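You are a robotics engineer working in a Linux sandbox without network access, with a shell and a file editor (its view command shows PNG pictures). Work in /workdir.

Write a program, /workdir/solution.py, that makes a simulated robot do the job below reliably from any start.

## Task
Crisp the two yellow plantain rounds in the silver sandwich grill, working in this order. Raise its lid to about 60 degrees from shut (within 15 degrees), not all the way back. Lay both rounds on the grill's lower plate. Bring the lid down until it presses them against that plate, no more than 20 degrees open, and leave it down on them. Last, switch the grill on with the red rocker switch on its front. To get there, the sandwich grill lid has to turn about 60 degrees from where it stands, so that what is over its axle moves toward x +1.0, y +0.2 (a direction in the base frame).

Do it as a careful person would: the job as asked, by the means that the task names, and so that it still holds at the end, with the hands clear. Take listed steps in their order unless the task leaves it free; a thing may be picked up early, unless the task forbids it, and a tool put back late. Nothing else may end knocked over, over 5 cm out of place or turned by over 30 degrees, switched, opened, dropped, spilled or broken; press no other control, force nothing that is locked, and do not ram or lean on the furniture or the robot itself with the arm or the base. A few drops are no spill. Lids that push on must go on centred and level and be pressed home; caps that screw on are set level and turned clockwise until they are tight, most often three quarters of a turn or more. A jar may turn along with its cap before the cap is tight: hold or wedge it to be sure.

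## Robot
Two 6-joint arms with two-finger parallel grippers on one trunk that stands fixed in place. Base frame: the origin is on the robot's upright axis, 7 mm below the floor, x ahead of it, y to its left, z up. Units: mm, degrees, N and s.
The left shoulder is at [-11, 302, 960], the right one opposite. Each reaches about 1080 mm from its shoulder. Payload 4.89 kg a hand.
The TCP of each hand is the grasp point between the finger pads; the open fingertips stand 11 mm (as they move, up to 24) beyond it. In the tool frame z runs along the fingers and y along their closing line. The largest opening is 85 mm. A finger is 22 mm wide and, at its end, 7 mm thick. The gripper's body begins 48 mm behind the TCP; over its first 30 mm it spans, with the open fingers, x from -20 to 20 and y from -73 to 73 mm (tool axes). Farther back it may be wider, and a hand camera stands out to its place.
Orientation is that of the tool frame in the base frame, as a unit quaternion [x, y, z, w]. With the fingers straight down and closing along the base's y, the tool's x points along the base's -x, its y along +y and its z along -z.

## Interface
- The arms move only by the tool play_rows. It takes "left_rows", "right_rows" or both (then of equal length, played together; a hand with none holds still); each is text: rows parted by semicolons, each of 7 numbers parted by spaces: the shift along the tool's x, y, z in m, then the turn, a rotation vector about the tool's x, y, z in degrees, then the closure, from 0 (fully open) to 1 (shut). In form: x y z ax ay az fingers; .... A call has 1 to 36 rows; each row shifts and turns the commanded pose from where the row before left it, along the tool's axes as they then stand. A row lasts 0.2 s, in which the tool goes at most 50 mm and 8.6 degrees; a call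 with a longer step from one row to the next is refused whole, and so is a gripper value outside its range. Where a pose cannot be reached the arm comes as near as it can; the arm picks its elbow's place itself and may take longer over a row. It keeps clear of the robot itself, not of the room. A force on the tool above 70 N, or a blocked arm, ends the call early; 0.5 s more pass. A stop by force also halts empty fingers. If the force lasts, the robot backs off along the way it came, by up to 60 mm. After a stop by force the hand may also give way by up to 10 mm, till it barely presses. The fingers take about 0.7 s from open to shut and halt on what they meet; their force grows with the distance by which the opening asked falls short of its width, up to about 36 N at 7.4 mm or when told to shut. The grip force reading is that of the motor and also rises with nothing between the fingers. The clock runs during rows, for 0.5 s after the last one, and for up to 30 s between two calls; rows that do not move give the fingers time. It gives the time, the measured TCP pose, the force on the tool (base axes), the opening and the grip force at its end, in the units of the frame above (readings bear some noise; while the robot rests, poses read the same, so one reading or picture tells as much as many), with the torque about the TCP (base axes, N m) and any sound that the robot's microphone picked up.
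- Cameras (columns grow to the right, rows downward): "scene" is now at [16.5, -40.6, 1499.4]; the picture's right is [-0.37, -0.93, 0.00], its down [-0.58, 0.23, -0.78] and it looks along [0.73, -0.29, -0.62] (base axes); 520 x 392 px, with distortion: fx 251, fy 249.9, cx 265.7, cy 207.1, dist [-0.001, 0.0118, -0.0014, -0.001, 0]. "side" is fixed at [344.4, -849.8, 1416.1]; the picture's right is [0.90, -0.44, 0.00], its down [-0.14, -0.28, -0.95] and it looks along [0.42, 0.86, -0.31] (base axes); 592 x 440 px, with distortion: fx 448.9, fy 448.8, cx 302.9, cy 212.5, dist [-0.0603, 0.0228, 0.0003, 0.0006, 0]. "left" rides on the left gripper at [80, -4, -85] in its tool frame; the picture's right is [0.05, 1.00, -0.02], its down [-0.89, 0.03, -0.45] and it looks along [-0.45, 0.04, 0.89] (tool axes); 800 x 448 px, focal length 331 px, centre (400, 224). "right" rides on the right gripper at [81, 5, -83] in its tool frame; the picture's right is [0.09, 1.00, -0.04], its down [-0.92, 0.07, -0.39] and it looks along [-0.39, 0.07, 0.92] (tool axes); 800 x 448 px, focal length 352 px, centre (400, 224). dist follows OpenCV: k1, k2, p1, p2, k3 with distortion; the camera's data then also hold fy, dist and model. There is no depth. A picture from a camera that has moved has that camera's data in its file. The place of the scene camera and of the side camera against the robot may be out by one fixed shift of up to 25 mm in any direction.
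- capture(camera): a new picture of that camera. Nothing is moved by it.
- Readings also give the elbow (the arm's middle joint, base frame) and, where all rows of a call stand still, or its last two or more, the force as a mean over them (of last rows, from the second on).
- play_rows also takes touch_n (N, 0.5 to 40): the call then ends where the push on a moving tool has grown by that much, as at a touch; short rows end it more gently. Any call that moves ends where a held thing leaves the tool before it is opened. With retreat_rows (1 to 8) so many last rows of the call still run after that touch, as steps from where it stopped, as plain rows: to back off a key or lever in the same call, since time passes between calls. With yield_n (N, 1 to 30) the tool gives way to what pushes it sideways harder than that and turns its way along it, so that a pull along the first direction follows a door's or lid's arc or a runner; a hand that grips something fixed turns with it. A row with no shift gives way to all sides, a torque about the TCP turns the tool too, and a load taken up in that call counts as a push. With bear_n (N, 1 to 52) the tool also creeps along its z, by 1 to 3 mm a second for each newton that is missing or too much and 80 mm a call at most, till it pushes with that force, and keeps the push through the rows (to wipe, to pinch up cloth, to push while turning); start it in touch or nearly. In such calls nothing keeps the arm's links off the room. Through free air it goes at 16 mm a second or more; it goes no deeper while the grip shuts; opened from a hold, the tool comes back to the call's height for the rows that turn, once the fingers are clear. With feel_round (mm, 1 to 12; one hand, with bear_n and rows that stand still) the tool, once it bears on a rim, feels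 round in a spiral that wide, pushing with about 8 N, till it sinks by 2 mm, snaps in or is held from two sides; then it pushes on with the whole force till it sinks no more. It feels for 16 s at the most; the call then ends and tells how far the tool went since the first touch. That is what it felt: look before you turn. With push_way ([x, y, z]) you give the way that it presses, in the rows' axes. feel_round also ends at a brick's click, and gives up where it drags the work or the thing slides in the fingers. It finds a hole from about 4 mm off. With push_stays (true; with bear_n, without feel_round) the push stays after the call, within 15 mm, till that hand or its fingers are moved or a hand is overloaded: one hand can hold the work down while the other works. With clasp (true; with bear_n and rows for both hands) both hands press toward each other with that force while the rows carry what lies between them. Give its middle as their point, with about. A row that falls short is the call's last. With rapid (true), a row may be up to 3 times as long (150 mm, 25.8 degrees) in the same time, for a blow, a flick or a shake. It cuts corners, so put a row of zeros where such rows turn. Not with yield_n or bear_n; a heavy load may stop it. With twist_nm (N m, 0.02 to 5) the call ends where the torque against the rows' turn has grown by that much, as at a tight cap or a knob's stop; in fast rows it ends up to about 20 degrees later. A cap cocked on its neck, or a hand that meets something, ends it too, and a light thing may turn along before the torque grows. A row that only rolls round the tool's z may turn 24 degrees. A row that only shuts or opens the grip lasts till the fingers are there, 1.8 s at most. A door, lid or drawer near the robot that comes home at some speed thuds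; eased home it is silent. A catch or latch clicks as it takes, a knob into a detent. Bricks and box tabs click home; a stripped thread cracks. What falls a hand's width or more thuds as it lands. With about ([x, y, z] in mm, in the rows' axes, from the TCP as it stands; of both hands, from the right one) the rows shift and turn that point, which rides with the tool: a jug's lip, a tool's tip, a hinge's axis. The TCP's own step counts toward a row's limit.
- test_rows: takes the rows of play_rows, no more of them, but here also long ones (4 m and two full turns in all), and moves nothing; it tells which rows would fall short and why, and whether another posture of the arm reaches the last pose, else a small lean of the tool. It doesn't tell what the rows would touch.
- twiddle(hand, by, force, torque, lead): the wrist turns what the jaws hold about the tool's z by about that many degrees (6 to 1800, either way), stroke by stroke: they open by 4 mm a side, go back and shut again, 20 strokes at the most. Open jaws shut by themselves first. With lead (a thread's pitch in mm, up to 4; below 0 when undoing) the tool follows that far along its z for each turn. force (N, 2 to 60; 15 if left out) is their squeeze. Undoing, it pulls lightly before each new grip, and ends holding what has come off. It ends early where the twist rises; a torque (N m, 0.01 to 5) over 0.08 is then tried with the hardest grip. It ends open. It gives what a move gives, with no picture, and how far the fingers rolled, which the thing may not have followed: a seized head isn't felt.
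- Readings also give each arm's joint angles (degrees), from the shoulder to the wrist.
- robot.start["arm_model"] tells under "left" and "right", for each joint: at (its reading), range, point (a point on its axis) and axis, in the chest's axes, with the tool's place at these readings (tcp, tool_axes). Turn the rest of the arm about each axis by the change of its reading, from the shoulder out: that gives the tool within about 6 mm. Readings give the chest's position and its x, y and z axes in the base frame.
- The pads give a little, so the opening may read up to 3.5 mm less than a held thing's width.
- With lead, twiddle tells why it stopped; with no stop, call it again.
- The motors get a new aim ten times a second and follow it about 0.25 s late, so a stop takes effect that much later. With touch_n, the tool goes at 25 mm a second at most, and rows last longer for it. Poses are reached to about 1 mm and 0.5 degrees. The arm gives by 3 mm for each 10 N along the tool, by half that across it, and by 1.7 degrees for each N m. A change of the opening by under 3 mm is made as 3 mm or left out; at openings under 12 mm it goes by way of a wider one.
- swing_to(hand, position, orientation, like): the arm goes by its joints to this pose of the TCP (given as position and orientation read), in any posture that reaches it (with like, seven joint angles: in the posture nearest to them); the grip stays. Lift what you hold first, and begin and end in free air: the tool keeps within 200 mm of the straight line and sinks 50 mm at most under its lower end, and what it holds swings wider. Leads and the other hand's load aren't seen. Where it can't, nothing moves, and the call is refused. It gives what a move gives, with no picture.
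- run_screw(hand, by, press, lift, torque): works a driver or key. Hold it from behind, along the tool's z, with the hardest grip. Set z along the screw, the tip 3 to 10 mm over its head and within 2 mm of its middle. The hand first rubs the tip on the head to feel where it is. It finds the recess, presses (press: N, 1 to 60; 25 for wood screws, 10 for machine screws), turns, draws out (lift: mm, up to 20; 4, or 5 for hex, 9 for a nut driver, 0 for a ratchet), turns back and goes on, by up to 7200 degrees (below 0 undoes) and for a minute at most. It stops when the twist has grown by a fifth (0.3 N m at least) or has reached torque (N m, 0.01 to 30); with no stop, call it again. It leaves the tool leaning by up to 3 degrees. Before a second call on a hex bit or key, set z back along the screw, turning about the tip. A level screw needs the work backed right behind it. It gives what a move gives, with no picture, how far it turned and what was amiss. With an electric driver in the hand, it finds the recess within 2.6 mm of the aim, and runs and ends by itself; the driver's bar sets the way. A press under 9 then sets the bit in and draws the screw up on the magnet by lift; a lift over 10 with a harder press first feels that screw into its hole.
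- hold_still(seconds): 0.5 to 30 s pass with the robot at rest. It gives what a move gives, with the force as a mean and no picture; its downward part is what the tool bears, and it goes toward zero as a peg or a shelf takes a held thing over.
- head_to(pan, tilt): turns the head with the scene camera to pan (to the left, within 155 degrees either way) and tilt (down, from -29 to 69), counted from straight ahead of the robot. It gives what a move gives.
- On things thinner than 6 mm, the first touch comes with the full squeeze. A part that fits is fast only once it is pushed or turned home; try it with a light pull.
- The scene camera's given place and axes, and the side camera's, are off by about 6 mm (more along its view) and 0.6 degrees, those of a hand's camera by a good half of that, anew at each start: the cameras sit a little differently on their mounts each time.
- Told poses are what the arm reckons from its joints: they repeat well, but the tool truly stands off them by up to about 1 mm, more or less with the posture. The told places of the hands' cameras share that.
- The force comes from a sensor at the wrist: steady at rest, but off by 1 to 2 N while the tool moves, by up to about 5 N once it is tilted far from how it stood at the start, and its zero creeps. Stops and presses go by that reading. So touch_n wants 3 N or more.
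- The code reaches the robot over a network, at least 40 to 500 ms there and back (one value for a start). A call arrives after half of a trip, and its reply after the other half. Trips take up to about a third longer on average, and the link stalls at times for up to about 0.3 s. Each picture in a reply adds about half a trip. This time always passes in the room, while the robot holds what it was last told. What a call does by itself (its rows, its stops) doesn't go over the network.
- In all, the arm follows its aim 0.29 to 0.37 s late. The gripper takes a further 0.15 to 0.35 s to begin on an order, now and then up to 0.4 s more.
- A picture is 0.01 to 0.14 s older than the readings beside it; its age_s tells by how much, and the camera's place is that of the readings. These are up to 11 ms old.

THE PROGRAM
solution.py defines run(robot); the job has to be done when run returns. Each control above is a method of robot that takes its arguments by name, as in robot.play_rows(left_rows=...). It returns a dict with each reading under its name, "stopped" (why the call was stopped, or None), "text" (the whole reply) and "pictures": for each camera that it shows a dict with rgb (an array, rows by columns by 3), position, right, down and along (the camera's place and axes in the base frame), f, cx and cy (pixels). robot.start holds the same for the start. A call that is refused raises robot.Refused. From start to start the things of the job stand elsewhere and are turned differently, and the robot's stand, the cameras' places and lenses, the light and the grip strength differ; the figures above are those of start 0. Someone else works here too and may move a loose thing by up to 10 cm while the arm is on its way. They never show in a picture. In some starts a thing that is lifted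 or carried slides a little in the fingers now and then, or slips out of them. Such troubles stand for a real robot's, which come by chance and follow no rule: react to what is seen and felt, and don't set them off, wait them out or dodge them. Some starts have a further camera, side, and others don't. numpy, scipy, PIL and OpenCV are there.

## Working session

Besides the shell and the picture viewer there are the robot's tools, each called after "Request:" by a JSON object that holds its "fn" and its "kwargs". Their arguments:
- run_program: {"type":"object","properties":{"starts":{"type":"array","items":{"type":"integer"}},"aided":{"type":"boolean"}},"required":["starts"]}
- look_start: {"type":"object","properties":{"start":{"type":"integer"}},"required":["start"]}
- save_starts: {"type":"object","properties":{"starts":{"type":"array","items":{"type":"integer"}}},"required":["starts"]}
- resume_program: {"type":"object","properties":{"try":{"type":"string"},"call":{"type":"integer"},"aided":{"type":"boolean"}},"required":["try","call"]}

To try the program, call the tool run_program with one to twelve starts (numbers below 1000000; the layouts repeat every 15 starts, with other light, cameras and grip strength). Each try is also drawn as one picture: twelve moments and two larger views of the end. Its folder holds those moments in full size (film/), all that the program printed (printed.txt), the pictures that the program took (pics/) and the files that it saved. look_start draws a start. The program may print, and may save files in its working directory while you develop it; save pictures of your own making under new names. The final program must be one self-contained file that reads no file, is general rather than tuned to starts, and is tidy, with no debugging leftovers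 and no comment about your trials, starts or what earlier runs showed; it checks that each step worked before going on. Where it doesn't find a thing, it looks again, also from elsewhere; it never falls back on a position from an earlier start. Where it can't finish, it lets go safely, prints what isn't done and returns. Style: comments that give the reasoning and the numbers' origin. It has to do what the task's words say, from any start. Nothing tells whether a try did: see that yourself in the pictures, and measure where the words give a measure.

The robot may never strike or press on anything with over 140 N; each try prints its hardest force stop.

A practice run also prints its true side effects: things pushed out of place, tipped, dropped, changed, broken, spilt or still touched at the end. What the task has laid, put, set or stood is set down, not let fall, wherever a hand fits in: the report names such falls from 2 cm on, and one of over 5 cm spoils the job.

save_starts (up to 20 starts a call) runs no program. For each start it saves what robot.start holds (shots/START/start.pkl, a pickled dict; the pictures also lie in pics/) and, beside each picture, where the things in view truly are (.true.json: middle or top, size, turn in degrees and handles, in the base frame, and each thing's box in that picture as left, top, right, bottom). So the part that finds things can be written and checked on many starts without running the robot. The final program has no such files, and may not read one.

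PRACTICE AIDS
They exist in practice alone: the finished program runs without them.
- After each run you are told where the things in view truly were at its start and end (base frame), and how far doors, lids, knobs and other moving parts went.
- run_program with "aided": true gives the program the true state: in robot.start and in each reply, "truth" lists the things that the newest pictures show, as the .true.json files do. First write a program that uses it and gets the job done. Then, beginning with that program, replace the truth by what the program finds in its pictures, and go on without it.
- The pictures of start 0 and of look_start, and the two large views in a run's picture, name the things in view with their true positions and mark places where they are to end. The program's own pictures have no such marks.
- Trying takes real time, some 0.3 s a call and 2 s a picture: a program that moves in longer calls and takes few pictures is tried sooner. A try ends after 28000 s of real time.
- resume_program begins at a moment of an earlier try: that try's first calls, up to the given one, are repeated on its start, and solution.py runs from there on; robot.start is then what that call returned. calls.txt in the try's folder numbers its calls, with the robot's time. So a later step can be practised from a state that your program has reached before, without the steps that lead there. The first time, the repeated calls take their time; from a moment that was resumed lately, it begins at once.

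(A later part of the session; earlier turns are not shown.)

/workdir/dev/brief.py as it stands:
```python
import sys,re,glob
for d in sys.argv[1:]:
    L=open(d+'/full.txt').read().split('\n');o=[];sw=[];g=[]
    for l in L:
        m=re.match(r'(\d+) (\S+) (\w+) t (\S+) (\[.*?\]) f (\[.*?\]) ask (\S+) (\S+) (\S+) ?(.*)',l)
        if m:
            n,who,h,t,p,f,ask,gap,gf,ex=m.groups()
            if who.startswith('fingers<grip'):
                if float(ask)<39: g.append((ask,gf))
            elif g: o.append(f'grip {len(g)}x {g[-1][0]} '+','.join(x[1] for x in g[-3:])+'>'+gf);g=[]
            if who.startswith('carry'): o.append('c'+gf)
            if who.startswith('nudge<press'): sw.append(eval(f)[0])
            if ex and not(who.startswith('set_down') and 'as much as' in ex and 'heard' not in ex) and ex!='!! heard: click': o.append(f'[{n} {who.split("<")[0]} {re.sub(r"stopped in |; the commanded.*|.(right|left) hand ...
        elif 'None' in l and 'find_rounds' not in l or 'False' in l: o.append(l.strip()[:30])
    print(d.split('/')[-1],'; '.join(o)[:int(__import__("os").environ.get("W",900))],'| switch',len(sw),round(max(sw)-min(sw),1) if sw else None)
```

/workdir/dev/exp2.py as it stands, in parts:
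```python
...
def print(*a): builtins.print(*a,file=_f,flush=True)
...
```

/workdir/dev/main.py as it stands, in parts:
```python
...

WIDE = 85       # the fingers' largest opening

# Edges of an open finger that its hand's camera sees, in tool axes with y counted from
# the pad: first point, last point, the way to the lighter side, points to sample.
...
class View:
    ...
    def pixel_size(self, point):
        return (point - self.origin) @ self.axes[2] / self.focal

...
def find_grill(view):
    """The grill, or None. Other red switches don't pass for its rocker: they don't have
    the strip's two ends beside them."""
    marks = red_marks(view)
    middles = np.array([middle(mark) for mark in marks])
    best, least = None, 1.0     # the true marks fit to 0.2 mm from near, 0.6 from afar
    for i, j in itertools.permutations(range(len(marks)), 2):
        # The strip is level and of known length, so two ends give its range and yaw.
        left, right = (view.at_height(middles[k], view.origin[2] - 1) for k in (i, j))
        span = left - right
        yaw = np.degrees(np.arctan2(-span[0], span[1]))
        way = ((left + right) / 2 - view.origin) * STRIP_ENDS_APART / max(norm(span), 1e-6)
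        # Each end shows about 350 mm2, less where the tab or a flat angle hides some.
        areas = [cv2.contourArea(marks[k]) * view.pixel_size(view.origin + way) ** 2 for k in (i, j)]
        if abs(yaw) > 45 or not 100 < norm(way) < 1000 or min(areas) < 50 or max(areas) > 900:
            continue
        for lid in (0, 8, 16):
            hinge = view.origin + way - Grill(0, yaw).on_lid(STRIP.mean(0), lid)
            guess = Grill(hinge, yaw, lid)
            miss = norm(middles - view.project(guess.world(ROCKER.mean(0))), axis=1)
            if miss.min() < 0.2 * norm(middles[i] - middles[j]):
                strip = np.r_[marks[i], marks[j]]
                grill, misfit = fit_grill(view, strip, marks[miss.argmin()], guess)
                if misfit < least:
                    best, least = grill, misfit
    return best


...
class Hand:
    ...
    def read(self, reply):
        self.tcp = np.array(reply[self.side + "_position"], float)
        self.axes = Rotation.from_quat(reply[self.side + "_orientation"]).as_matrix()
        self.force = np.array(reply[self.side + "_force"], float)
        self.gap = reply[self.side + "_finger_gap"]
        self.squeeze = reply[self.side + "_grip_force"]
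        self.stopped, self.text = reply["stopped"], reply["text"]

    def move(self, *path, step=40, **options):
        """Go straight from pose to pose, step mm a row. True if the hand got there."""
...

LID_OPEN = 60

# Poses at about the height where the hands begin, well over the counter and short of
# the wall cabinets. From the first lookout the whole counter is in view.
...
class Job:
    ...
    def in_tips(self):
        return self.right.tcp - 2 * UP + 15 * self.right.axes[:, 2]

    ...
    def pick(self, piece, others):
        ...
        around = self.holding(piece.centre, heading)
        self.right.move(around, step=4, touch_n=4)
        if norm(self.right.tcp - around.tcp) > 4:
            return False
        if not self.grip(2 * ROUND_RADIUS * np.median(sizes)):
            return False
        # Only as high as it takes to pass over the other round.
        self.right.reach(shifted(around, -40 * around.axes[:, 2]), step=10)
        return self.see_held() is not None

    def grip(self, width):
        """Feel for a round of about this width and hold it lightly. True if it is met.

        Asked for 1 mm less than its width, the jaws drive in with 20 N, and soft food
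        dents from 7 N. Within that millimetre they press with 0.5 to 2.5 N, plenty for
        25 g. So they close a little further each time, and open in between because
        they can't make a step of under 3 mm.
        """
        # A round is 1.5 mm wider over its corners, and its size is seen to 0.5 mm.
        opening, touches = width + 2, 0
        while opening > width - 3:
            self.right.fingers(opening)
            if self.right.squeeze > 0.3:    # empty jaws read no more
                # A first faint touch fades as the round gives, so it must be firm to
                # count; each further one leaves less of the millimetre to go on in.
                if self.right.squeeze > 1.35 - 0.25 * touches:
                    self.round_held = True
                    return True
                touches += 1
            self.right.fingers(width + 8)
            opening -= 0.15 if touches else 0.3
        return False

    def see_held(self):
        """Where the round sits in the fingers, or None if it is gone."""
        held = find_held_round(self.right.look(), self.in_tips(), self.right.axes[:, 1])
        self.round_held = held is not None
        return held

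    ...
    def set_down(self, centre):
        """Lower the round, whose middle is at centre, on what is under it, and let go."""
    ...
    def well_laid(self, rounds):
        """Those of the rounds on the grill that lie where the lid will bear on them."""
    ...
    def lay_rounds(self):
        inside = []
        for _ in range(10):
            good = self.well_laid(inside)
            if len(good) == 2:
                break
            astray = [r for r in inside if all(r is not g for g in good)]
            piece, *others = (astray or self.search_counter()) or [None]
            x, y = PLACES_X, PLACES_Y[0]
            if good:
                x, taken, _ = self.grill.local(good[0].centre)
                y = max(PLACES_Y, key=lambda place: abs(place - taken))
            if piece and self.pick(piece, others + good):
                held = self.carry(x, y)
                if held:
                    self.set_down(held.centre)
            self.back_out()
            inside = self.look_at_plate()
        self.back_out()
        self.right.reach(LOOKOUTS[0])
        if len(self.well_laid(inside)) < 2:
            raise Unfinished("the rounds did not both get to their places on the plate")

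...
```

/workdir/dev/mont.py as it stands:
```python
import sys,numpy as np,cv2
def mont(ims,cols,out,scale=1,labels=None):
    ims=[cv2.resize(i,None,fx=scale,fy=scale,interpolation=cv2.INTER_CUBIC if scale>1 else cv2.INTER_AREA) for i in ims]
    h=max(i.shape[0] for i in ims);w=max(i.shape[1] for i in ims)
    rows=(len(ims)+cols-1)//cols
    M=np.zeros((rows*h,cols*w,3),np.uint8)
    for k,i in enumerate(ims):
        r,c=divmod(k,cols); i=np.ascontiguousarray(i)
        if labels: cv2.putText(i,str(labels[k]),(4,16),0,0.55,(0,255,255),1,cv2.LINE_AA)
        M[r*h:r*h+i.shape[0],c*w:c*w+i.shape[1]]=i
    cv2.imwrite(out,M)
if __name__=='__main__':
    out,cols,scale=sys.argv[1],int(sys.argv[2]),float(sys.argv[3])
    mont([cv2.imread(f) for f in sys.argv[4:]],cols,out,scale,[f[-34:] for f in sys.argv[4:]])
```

```bash
cd /workdir/dev && cat exp2.py; for r in ../runs/01[0-3]*; do echo == $r; head -c 1800 $r/printed.txt; done; python3 calls.py ../runs/021_start1512 2 0.7 63 65
```

```text
import builtins
_f=open('full.txt','w')
def print(*a): builtins.print(*a,file=_f,flush=True)
def tip(gap): return 24.3-57.15*(1-np.sqrt(1-(gap/114.3-0.097)**2))
def run(robot):
    P,yaw=grill_truth(robot.start); G=Rz(yaw)
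    a=Arm(robot,'right'); l=Arm(robot,'left')
    log=[('start',robot.start)]
    def g(*v): return P+G@np.array(v,float)
    def snap(tag,arm):
        c=robot.capture(camera=arm.hand)
        log.append((tag,dict(hand=arm.hand,pic=c['pictures'][arm.hand],p=arm.p,R=arm.R,gap=arm.gap,truth=c['truth'])))
        print('   snap',tag,[(t['name'][-6:],t.get('now'),np.round(G.T@(np.array(t['centre'])-P)).tolist(),t.get('tilt')) for t in c['truth'] if t['name'] in('sandwich grill lid','fried plantain round','sandwich grill switch')])
        return c
    def go(*A,**K): a.sync(); return a.go(*A,**K)
    try:
        SURV=((400,-300,1280),tool(5,15))
        l.go([((400,200,1250),tool(-20,20))],tag='lside');snap('survey',l)
        go([SURV],tag='surv');c=snap('survey',a)
        gp={966:33,988:33,920:33,996:31,950:30,946:29,964:27,933:25}.get(int(P[0]),32)
        out=[]
        for r in [np.array(t['centre']) for t in c['truth'] if 'round' in t['name']]:
          for rep in range(2):
            hd=np.degrees(np.arctan2(r[1]+420,r[0]-60))+rep*20
            R=tool(hd,30);q=r+[0,0,2]-15*R[:,2]
            go([(q+[0,0,100],R,70),(q+[0,0,40],R)],tag='over');c=snap('over',a)
            r=min([np.array(t['centre']) for t in c['truth'] if 'round' in t['name']],key=lambda v:np.linalg.norm(v-r));q=r+[0,0,2]-15*R[:,2]
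            go([(q+[0,0,40],R),(q,R)],step=10,tag='down');snap('down',a)
            rr=go([(a.p,a.R,gp)],tag='shut');o=[a.gap,rr['right_grip_force']]
            rr=go([(q+[0,0,40],R),(q+[0,60,40],R),(q+[0,0,40],R),(q+[0,0,10],R)],step=20,tag='carry');snap('held',a);o+=[a.gap,rr['right_grip_force'],(rr['stopped'] or '')[30:50]]
            go([(q,R)],step=1,touch_n=3,tag='set');go([(a.p,a.R,60)],tag='open');go([(q+[0,0,100],R)],tag='up');out.append(o)
        builtins.print('grip',gp,out)
        go([(g(-300,0,90),tool(yaw,35),85)],tag='front');snap('front',a)
        go([(g(-310,-130,100),tool(yaw+22,38))],tag='look');snap('look',a)
        R=tool(yaw,50,-90);a.grip=1
        up=G@np.array([np.cos(np.radians(50)),0,np.sin(np.radians(50))])
        def sw(x): return g(x,-85,-52.5-0.6*max(x+217,-3))-7*up-24*R[:,2],R
        go([(sw(-280)[0]+[0,0,80],R),sw(-225)],tag='sw');go([sw(-220)],tag='sw');f0=a.f;out=[]
        for x in np.arange(-217,-206,1.0):
            rr=a.go([sw(x)],step=4,tag=x);out.append(np.round(G.T@(a.f-f0),0)[[0,2]].astype(int).tolist())
            if 'click' in rr['text']: out.append('click');break
        builtins.print('switch',out,np.round(G.T@(a.p+7*up+24*R[:,2]-P),1))
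        a.go([sw(-235)],tag='back')
        go([(sw(-280)[0]+[0,0,80],R),(g(-300,0,90),tool(yaw,35),85)],tag='front');snap('front3',a)
    finally:
        pickle.dump(log,open('log.pkl','wb'))
== ../runs/010_start13
36 36.4/0.1 (1.4) 36.4/0.1 | 36.4/0.0 (1.5) 36.4/0.0 | 36.4/0.0 (1.3) 36.4/0.1 | 36.4/0.0 (1.5) 36.4/0.1 | 36.4/0.1 (1.3) 36.4/0.1
35.4 35.6/0.4 (1.3) 35.6/0.9 | 35.6/0.8 (1.3) 35.6/0.3 | 35.6/0.1 (1.3) 35.6/0.2 | 35.6/0.3 (1.4) 35.6/0.7 | 35.6/0.1 (1.3) 35.6/0.1
35 35.6/0.0 (1.2) 35.6/0.0 | 35.6/0.1 (1.4) 35.6/0.0 | 35.6/0.1 (1.4) 35.6/0.0 | 35.6/0.0 (1.4) 35.6/0.1 | 35.6/0.1 (1.4) 35.6/0.1
34.6 35.2/1.2 (1.4) 35.2/1.1 | 35.2/0.8 (1.2) 35.2/0.7 | 35.2/0.2 (1.4) 35.2/1.2 | 35.2/0.4 (1.4) 35.2/0.0 | 34.8/0.8 (1.4) 34.8/1.4
34.2 35.2/1.0 (1.4) 35.2/0.7 | 34.4/2.1 (1.5) 34.4/1.9 | 34.8/1.3 (1.5) 34.8/1.6 | 35.2/0.9 (1.5) 35.2/0.5 | 34.8/2.1 (1.5) 34.8/1.7
33.8 33.6/0.1S (2.1) 33.6/0.2 | 33.6/0.0 (1.3) 33.6/0.0 | 33.6/0.1 (1.5) 33.6/0.0 | 33.6/0.0 (1.3) 33.6/0.0 | 33.6/0.0 (1.5) 33.6/0.0
33.4 33.6/0.0 (1.2) 33.6/0.0 | 33.6/0.0 (1.3) 33.6/0.0 | 33.6/0.1 (1.4) 33.6/0.1 | 33.6/0.0 (1.3) 33.6/0.1 | 33.6/0.1 (1.4) 33.6/0.1
33.0 32.8/0.1 (1.4) 32.8/0.0 | 32.8/0.0 (1.3) 32.8/0.0 | 32.8/0.1 (1.4) 32.8/0.1 | 32.8/0.1 (1.5) 32.8/0.1 | 32.8/0.0 (1.4) 32.8/0.1
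== ../runs/011_start13
['stopped', 'text', 'every row is in reach', 'pictures'] every row is in reach
Traceback (most recent call last):
  File "solution.py", line 12, in run
    print(a,'t %.1f-%.1f'%(R[0]['clock']-t0,R[-1]['clock']-t0),' '.join('%.1f/%.1f%s'%(r['right_finger_gap'],r['right_grip_force'],'S' if r['stopped'] else '') for r in R))
                                            ~~~~~^^^^^^^^^
KeyError: 'clock'
== ../runs/012_start13
32.0 31.2/23.9(2.0) 32.4/0.3(1.4) 32.4/0.0(1.5) 32.8/0.3(1.5) 32.0/1.5(1.4) 32.4/1.5(1.5) 32.4/0.8(1.3) 32.4/0.3(1.5) 32.4/0.0(1.4) 32.8/0.6(1.5) 32.0/1.3(1.5) 32.4/0.4(1.2)
32.4 32.4/0.1(1.3) 32.4/0.5(1.5) 32.4/0.1(1.4) 32.8/0.1(1.3) 32.8/0.4(1.5) 32.8/0.1(1.4) 32.8/0.0(1.5) 32.8/0.1(1.5) 32.8/0.0(1.4) 32.8/0.1(1.3) 32.8/0.1(1.5) 32.8/0.1(1.4)
32.8 32.8/0.1(1.5) 32.8/0.0(1.5) 32.8/0.0(1.4) 32.8/0.1(1.5) 32.8/0.0(1.5) 32.8/0.0(1.4) 32.8/0.0(1.7) 32.8/0.0(1.5) 32.8/0.1(1.4) 32.8/0.0(1.3) 32.8/0.0(1.5) 32.8/0.1(1.4)
33.2 33.6/0.1(1.5) 33.6/0.1(1.7) 33.6/0.0(1.4) 33.6/0.0(1.4) 33.6/0.1(1.5) 33.6/0.0(1.4) 33.6/0.1(1.5) 33.6/0.0(1.9) 33.6/0.1(1.5) 33.6/0.1(1.3) 33.6/0.0(1.5) 33.6/0.1(1.4)
== ../runs/013_start2
36.0 - 35.8 - 35.6 - 35.4 2:10,14 2:5,6 6:6,0 6:5,0 6:1,1 6:1,0 6:1,1 6:0,0
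35.2 1:13,10 4:8,12 4:8,7 8:4,5 1:11,16 4:14,9 4:11,12 8:9,7
35.0 3:14,15 6:9,9 6:9,6 3:20,17 6:12,10 6:7,11 10:9,8 3:12,10
34.8 8:14,14 8:5,6 5:21,20 8:6,11 8:5,17 5:17,17 5:14,7 8:15,8
34.6 7:14,16 7:10,12 7:24,23 7:14,16 10:13,6 7:21,15 7:14,13 3:23,24
34.4 5:1,1 EVENT 34.2 - 34.0 - 33.8 - 33.6 - 33.4 - 33.2 - 33.0 - 32.8 - 32.6 - 32.4 - 32.2 - 32.0 0:5,11 0:2,3 0:3,4 0:0,1 0:1,0 0:0,1 0:1,0 0:1,0
31.8 - 31.6 - 31.4 3:12,17 3:2,16 6:12,13 6:9,2 3:17,13 3:14,11 6:7,11 6:7,6
31.2 5:20,12 5:7,9 8:6,12 1:17,24 5:12,6 8:8,11 8:9,9 5:17,18
31.0 7:11,8 10:8,8 7:19,18 7:12,13 10:10,9 3:18,22 7:12,4 10:11,10
30.8 5:16,11 9:11,13 5:24,23 9:12,10 5:23,24 9:16,12 5:30,27 9:13,15
30.6 7:27,25 43:0,1 EVENT
30.4 - 30.2 - 30.0 - 29.8 - 29.6 - 29.4 -2:10,9 -2:4,5 -2:0,0 -2:1,0 -2:2,0 -2:1,2 -2:0,1 -2:0,1
29.2 - 29.0 - 28.8 - 28.6 2:17,15 6:9,13 6:9,12 2:27,25 2:13,12 6:12,12 6:8,5 2:14,17
28.4 4:9,8 8:10,5 4:15,23 4:9,11 8:10,1 4:23,22 4:8,13 8:7,7
28.2 6:20,25 6:10,14 6:21,24 6:13,12 10:11,13 6:25,22 6:12,11 6:30,28
28.0 40:1,0 EVENT 
```

View /workdir/pics/m.png

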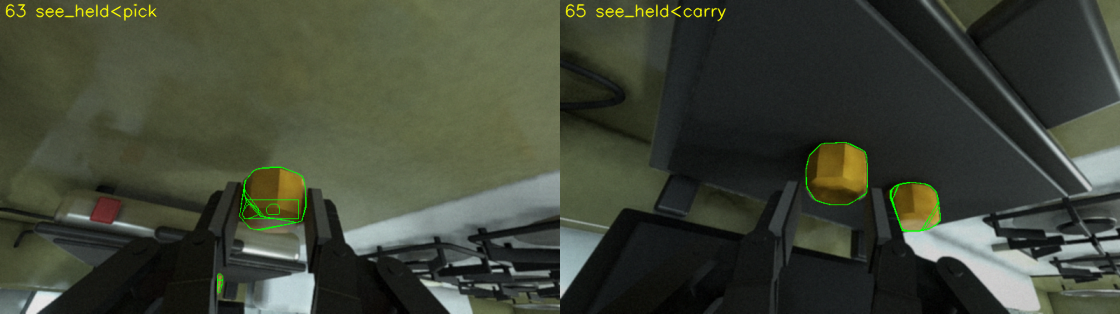

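```bash
cd /workdir/dev && cp main.py main_v4.py && python3 - <<'E'
s=open('main.py').read()
def rep(a,b):
    global s
    assert s.count(a)==1,a
    s=s.replace(a,b)
rep("""        return self.see_held() is not None

    def grip""","""        # A grip that has faded may not last the way: put the round back, to take it anew.
        if self.see_held() and self.right.squeeze <= EMPTY and len(self.reaches) < REACHES / 2:
            self.right.move(around, step=4, touch_n=4)
            self.set_down(self.in_tips())
        return self.round_held

    def grip""")
rep("""            if self.right.squeeze > 0.3:    # empty jaws read no more
""","""            if self.right.squeeze > EMPTY:
""")
rep("""WIDE = 85       # the fingers' largest opening
""","""WIDE = 85       # the fingers' largest opening
EMPTY = 0.3     # the most grip force that they read at rest with nothing between them
""")
rep("""        for _ in range(10):
            good = self.well_laid(inside)""","""        for _ in range(REACHES):
            good = self.well_laid(inside)""")
rep("""LID_OPEN = 60
""","""LID_OPEN = 60
REACHES = 12    # for both rounds together, as one may be moved away or slip
""")
open('main.py','w').write(s)
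E
cat > faint.py <<'E'


_see = Job.see_held
def _faint(self):
    held = _see(self)
    if len(self.reaches) in (1, 3): self.right.squeeze = 0.0
    return held
Job.see_held = _faint
E
python3 -c "import main" && cat main.py faint.py tail_dev.py > ../solution.py
```

```text
(no output)
```

Request:
{"fn": "run_program", "kwargs": {"starts": [1512,1504,1513], "aided": true}}

```text
start 1512: the program ran to its end; ended at 280 s after 161 calls; force stops 0; side effects: none; picture: runs/022_start1512/film.png
truly, at the start (base frame, mm): sandwich grill lid middle [808.0, -213.0, 1004.0], turned to -0.0 degrees (shut 0.0, open 100.0); fried plantain round middle [561.0, -356.0, 926.0], turned -32.0 degrees; fried plantain round middle [583.0, -193.0, 926.0], turned -72.0 degrees; sandwich grill switch middle [710.0, -299.0, 943.0], turned to -7.0 degrees (shut -7.0, open 7.0)
truly, at the end (base frame, mm): sandwich grill lid middle [810.0, -213.0, 1015.0], turned to 5.5 degrees (shut 0.0, open 100.0); fried plantain round middle [798.0, -247.0, 986.0], turned -23.0 degrees; sandwich grill plate top [815.0, -213.0, 973.0], turned -89.0 degrees; fried plantain round middle [797.0, -183.0, 986.0], turned -61.0 degrees; sandwich grill switch middle [710.0, -299.0, 943.0], turned to 7.0 degrees (shut -7.0, open 7.0); front right burner grate middle [524.0, 184.0, 926.0], turned -94.0 degrees; front right burner cap middle [524.0, 184.0, 925.0], turned -94.0 degrees; back right burner knob middle [369.0, 240.0, 839.0], turned to 0.0 degrees (shut 0.0, open 190.0); front right burner knob middle [364.0, 153.0, 839.0], turned to 0.0 degrees (shut 0.0, open 190.0)
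truly, parts that move: sandwich grill lid turns from 0 (shut) to 100 (open) degrees: -0 at the start, -0 to 60.2 on the way, 5.5 at the end; sandwich grill switch turns from -7 (shut) to 7 (open) degrees: -7 at the start, -7 to 7 on the way, 7 at the end; back right burner knob turns from 0 (shut) to 190 (open) degrees: 0 at the start, 0 to 0 on the way, 0 at the end; front right burner knob turns from 0 (shut) to 190 (open) degrees: 0 at the start, 0 to 0 on the way, 0 at the end; coffee maker switch turns from -7 (shut) to 7 (open) degrees: -7 at the start, -7 to -7 on the way, -7 at the end; coffee maker lid turns from 0 (shut) to 100 (open) degrees: -0 at the start, -0 to -0 on the way, -0 at the end
Done: the lid lies on both rounds at 5 degrees, the lamp is lit.

start 1504: the program ran to its end; ended at 315 s after 179 calls; force stops 0; side effects: none; picture: runs/022_start1504/film.png
truly, at the start (base frame, mm): sandwich grill lid middle [850.0, -135.0, 1003.0], turned to -0.0 degrees (shut 0.0, open 100.0); fried plantain round middle [642.0, -188.0, 925.0], turned 27.0 degrees; fried plantain round middle [506.0, -401.0, 925.0], turned 124.0 degrees; sandwich grill switch middle [763.0, -232.0, 942.0], turned to -7.0 degrees (shut -7.0, open 7.0)
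truly, at the end (base frame, mm): sandwich grill lid middle [852.0, -135.0, 1014.0], turned to 5.5 degrees (shut 0.0, open 100.0); fried plantain round middle [835.0, -108.0, 984.0], turned 48.0 degrees; sandwich grill plate top [857.0, -134.0, 972.0], turned -83.0 degrees; fried plantain round middle [843.0, -170.0, 984.0], turned -155.0 degrees; sandwich grill switch middle [763.0, -232.0, 941.0], turned to 7.0 degrees (shut -7.0, open 7.0); front right burner grate middle [517.0, 229.0, 925.0], turned -82.0 degrees; front right burner cap middle [517.0, 229.0, 924.0], turned -82.0 degrees; front right burner knob middle [366.0, 177.0, 838.0], turned to 0.0 degrees (shut 0.0, open 190.0); back right burner knob middle [361.0, 264.0, 838.0], turned to 0.0 degrees (shut 0.0, open 190.0)
truly, parts that move: sandwich grill lid turns from 0 (shut) to 100 (open) degrees: -0 at the start, -0 to 60 on the way, 5.5 at the end; sandwich grill switch turns from -7 (shut) to 7 (open) degrees: -7 at the start, -7 to 7 on the way, 7 at the end; front right burner knob turns from 0 (shut) to 190 (open) degrees: 0 at the start, 0 to 0 on the way, 0 at the end; back right burner knob turns from 0 (shut) to 190 (open) degrees: 0 at the start, 0 to 0 on the way, 0 at the end; coffee maker switch turns from -7 (shut) to 7 (open) degrees: -7 at the start, -7 to -7 on the way, -7 at the end; coffee maker lid turns from 0 (shut) to 100 (open) degrees: -0 at the start, -0 to -0 on the way, -0 at the end
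Done: the lid lies on both rounds at 5 degrees, the lamp is lit.

start 1513: the program ran to its end; ended at 229 s after 150 calls; force stops 0; side effects: none; picture: runs/022_start1513/film.png
truly, at the start (base frame, mm): sandwich grill lid middle [803.0, -148.0, 998.0], turned to -0.0 degrees (shut 0.0, open 100.0); fried plantain round middle [613.0, -312.0, 919.0], turned -92.0 degrees; fried plantain round middle [523.0, -297.0, 919.0], turned 116.0 degrees; sandwich grill switch middle [718.0, -247.0, 936.0], turned to -7.0 degrees (shut -7.0, open 7.0); front right burner grate middle [466.0, 201.0, 920.0], turned -84.0 degrees; front right burner cap middle [466.0, 201.0, 918.0], turned -84.0 degrees
truly, at the end (base frame, mm): sandwich grill lid middle [805.0, -148.0, 1009.0], turned to 5.6 degrees (shut 0.0, open 100.0); fried plantain round middle [788.0, -121.0, 979.0], turned -60.0 degrees; sandwich grill plate top [810.0, -147.0, 966.0], turned -82.0 degrees; fried plantain round middle [795.0, -185.0, 979.0], turned 124.0 degrees; sandwich grill switch middle [718.0, -247.0, 936.0], turned to 7.0 degrees (shut -7.0, open 7.0); front right burner grate middle [466.0, 201.0, 920.0], turned -84.0 degrees; front right burner cap middle [466.0, 201.0, 918.0], turned -84.0 degrees; front right burner knob middle [313.0, 154.0, 832.0], turned to 0.0 degrees (shut 0.0, open 190.0); back right burner knob middle [307.0, 241.0, 832.0], turned to 0.0 degrees (shut 0.0, open 190.0); back right burner grate middle [701.0, 229.0, 920.0], turned -88.0 degrees; back right burner cap middle [701.0, 228.0, 918.0], turned -88.0 degrees
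truly, parts that move: sandwich grill lid turns from 0 (shut) to 100 (open) degrees: -0 at the start, -0 to 59.8 on the way, 5.6 at the end; sandwich grill switch turns from -7 (shut) to 7 (open) degrees: -7 at the start, -7 to 7 on the way, 7 at the end; front right burner knob turns from 0 (shut) to 190 (open) degrees: 0 at the start, 0 to 0 on the way, 0 at the end; back right burner knob turns from 0 (shut) to 190 (open) degrees: 0 at the start, 0 to 0 on the way, 0 at the end; coffee maker switch turns from -7 (shut) to 7 (open) degrees: -7 at the start, -7 to -7 on the way, -7 at the end; coffee maker lid turns from 0 (shut) to 100 (open) degrees: -0 at the start, -0 to -0 on the way, -0 at the end
Done: the lid lies on both rounds at 5 degrees, the lamp is lit.
```

```bash
cd /workdir/dev && W=1500 python3 brief.py ../runs/022*; for r in ../runs/022*; do grep -A1 "search_counter<lay_rounds capture" $r/full.txt | grep find_rounds | cut -c18-130; echo; done; sed -n '/def pick/,/def see_held/p' main.py; awk 'length>100' main.py | wc -l; python3 -m pyflakes main.py 2>&1 | head
```

```text
022_start1504 grip 8x 34.9 0.6,0.4,1.4>1.4; grip 7x 35.0 0.0,1.0,1.6>0.6; c1.3; grip 8x 34.9 0.9,0.4,2.1>1.9; grip 7x 35.1 0.7,0.3,0.9>0.1; = find_held_round None (0.2s); grip 8x 35.3 0.2,0.3,1.5>1.8; c1.4 | switch 7 8.7
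022_start1512 grip 7x 35.0 0.1,0.6,1.1>1.4; grip 10x 34.5 0.3,0.6,1.2>0.8; c1.1; grip 8x 34.9 0.5,0.7,0.7>1.9; grip 10x 34.7 0.2,0.0,1.5>0.7; c1.2 | switch 6 6.1
022_start1513 grip 8x 34.8 0.0,0.1,1.7>1.1; grip 7x 34.6 0.1,0.1,1.5>1.3; c1.4; grip 7x 34.8 0.8,0.5,1.2>1.7; grip 8x 34.4 0.1,0.3,1.4>1.7; c1.0 | switch 5 3.3
ds [R[ 506.9 -401.6  925.5] 1.001 0.178, R[ 643.2 -187.7  925.5] 1.002 0.248] (0.3s)
ds [R[ 507.9 -401.4  925.5] 1.002 0.184, R[ 643.3 -187.7  925.5] 1.002 0.207] (0.2s)
ds [R[ 507.9 -401.5  925.5] 1.006 0.179, R[ 836.1 -106.5  985.5] 1.025 0.317] (0.2s)
ds [R[ 507.9 -402.   925.5] 1.008 0.186, R[ 835.9 -106.9  985.5] 1.029 0.244] (0.2s)
ds [R[ 500.8 -406.   925.5] 1.007 0.182, R[ 836.3 -106.6  985.5] 1.043 0.264] (0.2s)

ds [R[ 560.5 -357.7  926.8] 1.004 0.25, R[ 581.8 -194.1  926.8] 1.021 0.316] (0.1s)
ds [R[ 560.7 -358.8  926.8] 0.996 0.257, R[ 581.7 -194.4  926.8] 1.004 0.298] (0.1s)
ds [R[ 560.6 -359.1  926.8] 1.007 0.23, R[ 795.8 -184.2  986.8] 1.049 0.332] (0.1s)
ds [R[ 561.4 -360.1  926.8] 1.011 0.303, R[ 796.5 -184.3  986.8] 1.032 0.312] (0.1s)

ds [R[ 522.8 -298.   919.8] 1.003 0.187, R[ 612.4 -313.4  919.8] 0.993 0.276] (0.1s)
ds [R[ 523.2 -297.9  919.8] 1.002 0.152, R[ 611.9 -313.3  919.8] 1.005 0.227] (0.1s)
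ds [R[ 522.6 -298.1  919.8] 1.003 0.183, R[ 786.  -122.8  979.8] 1.009 0.402] (0.1s)
ds [R[ 522.9 -298.8  919.8] 1.007 0.206, R[ 787.6 -122.4  979.8] 1.014 0.337] (0.1s)

    def pick(self, piece, others):
        """Take a round up, looking at it again on the way down. True if it is held."""
        heading = self.choose_heading(piece, others)
        self.reaches.append((piece.centre, heading))
        x, y, _ = self.grill.local(piece.centre)
        if self.on_grill(piece):
            stations = [45 * UP]
        else:
            # The fingers pass 10 mm in front of the grill's tab on their way down.
            back = self.grill.axes[:, 0] * min(0, GRILL_FRONT - 25 - x)
            stations = [back + 110 * UP, back + 45 * UP]
        sizes = [piece.size]
        for station in stations:
            if not self.right.move(self.holding(piece.centre + station, heading, 65)):
                return False
            seen = [r for r in find_rounds(self.right.look(), self.grill)
                    if norm(r.centre - piece.centre) < 12]
            if not seen:
                return False
            piece = seen[0]
            sizes.append(piece.size)
        around = self.holding(piece.centre, heading)
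        self.right.move(around, step=4, touch_n=4)
        if norm(self.right.tcp - around.tcp) > 4:
            return False
        if not self.grip(2 * ROUND_RADIUS * np.median(sizes)):
            return False
        # Only as high as it takes to pass over the other round.
        self.right.reach(shifted(around, -40 * around.axes[:, 2]), step=10)
        # A grip that has faded may not last the way: put the round back, to take it anew.
        if self.see_held() and self.right.squeeze <= EMPTY and len(self.reaches) < REACHES / 2:
            self.right.move(around, step=4, touch_n=4)
            self.set_down(self.in_tips())
        return self.round_held

    def grip(self, width):
        """Feel for a round of about this width and hold it lightly. True if it is met.

        Asked for 1 mm less than its width, the jaws drive in with 20 N, and soft food
        dents from 7 N. Within that millimetre they press with 0.5 to 2.5 N, plenty for
        25 g. So they close a little further each time, and open in between because
        they can't make a step of under 3 mm.
        """
        # A round is 1.5 mm wider over its corners, and its size is seen to 0.5 mm.
        opening, touches = width + 2, 0
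        while opening > width - 3:
            self.right.fingers(opening)
            if self.right.squeeze > EMPTY:
                # A first faint touch fades as the round gives, so it must be firm to
                # count; each further one leaves less of the millimetre to go on in.
                if self.right.squeeze > 1.35 - 0.25 * touches:
                    self.round_held = True
                    return True
                touches += 1
            self.right.fingers(width + 8)
            opening -= 0.15 if touches else 0.3
        return False

    def see_held(self):
1
python3.13: No module named pyflakes
```

```bash
cd /workdir/dev && python3 - <<'E'
s=open('main.py').read()
a="""        if abs(yaw) > 45 or not 100 < norm(way) < 1000 or min(areas) < 50 or max(areas) > 900:"""
print([l for l in s.split('\n') if len(l)>100])
a="""        areas = [cv2.contourArea(marks[k]) * view.pixel_size(view.origin + way) ** 2 for k in (i, j)]
"""
assert a in s
s=s.replace(a,"""        scale = view.pixel_size(view.origin + way)
        areas = [cv2.contourArea(marks[k]) * scale ** 2 for k in (i, j)]
""")
open('main.py','w').write(s)
E
python3 -c "import main" && cp main.py ../solution.py && grep -n -i "open(\|pickle\|truth\|trial\|debug\|print(\|\bruns\?\b\|\bstarts\?\b" ../solution.py
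```

```text
['        areas = [cv2.contourArea(marks[k]) * view.pixel_size(view.origin + way) ** 2 for k in (i, j)]']
164:    def misfit(trial):
165:        off = np.sum((View(picture, trial).project(points) - seen) * across, 1)
166:        return np.r_[off[rise.max(0) > 5] / 0.4, trial[3:] / 0.25]
198:    return np.float32((hull[:, 0] - 1.5) / 4 + (window[1].start, window[0].start))
404:        self.read(robot.start)
405:        self.first = robot.start["pictures"][side], Pose(self.tcp, self.axes, self.gap)
807:def run(robot):
815:        print(f"Done: the lid lies on both rounds at {job.grill.lid:.0f} degrees, the lamp is lit.")
817:        print(f"Stopped: {reason}. Not done: {', '.join(name for name, _ in steps)}.")
821:        print(f"The hands are not clear: {reason}.")
```

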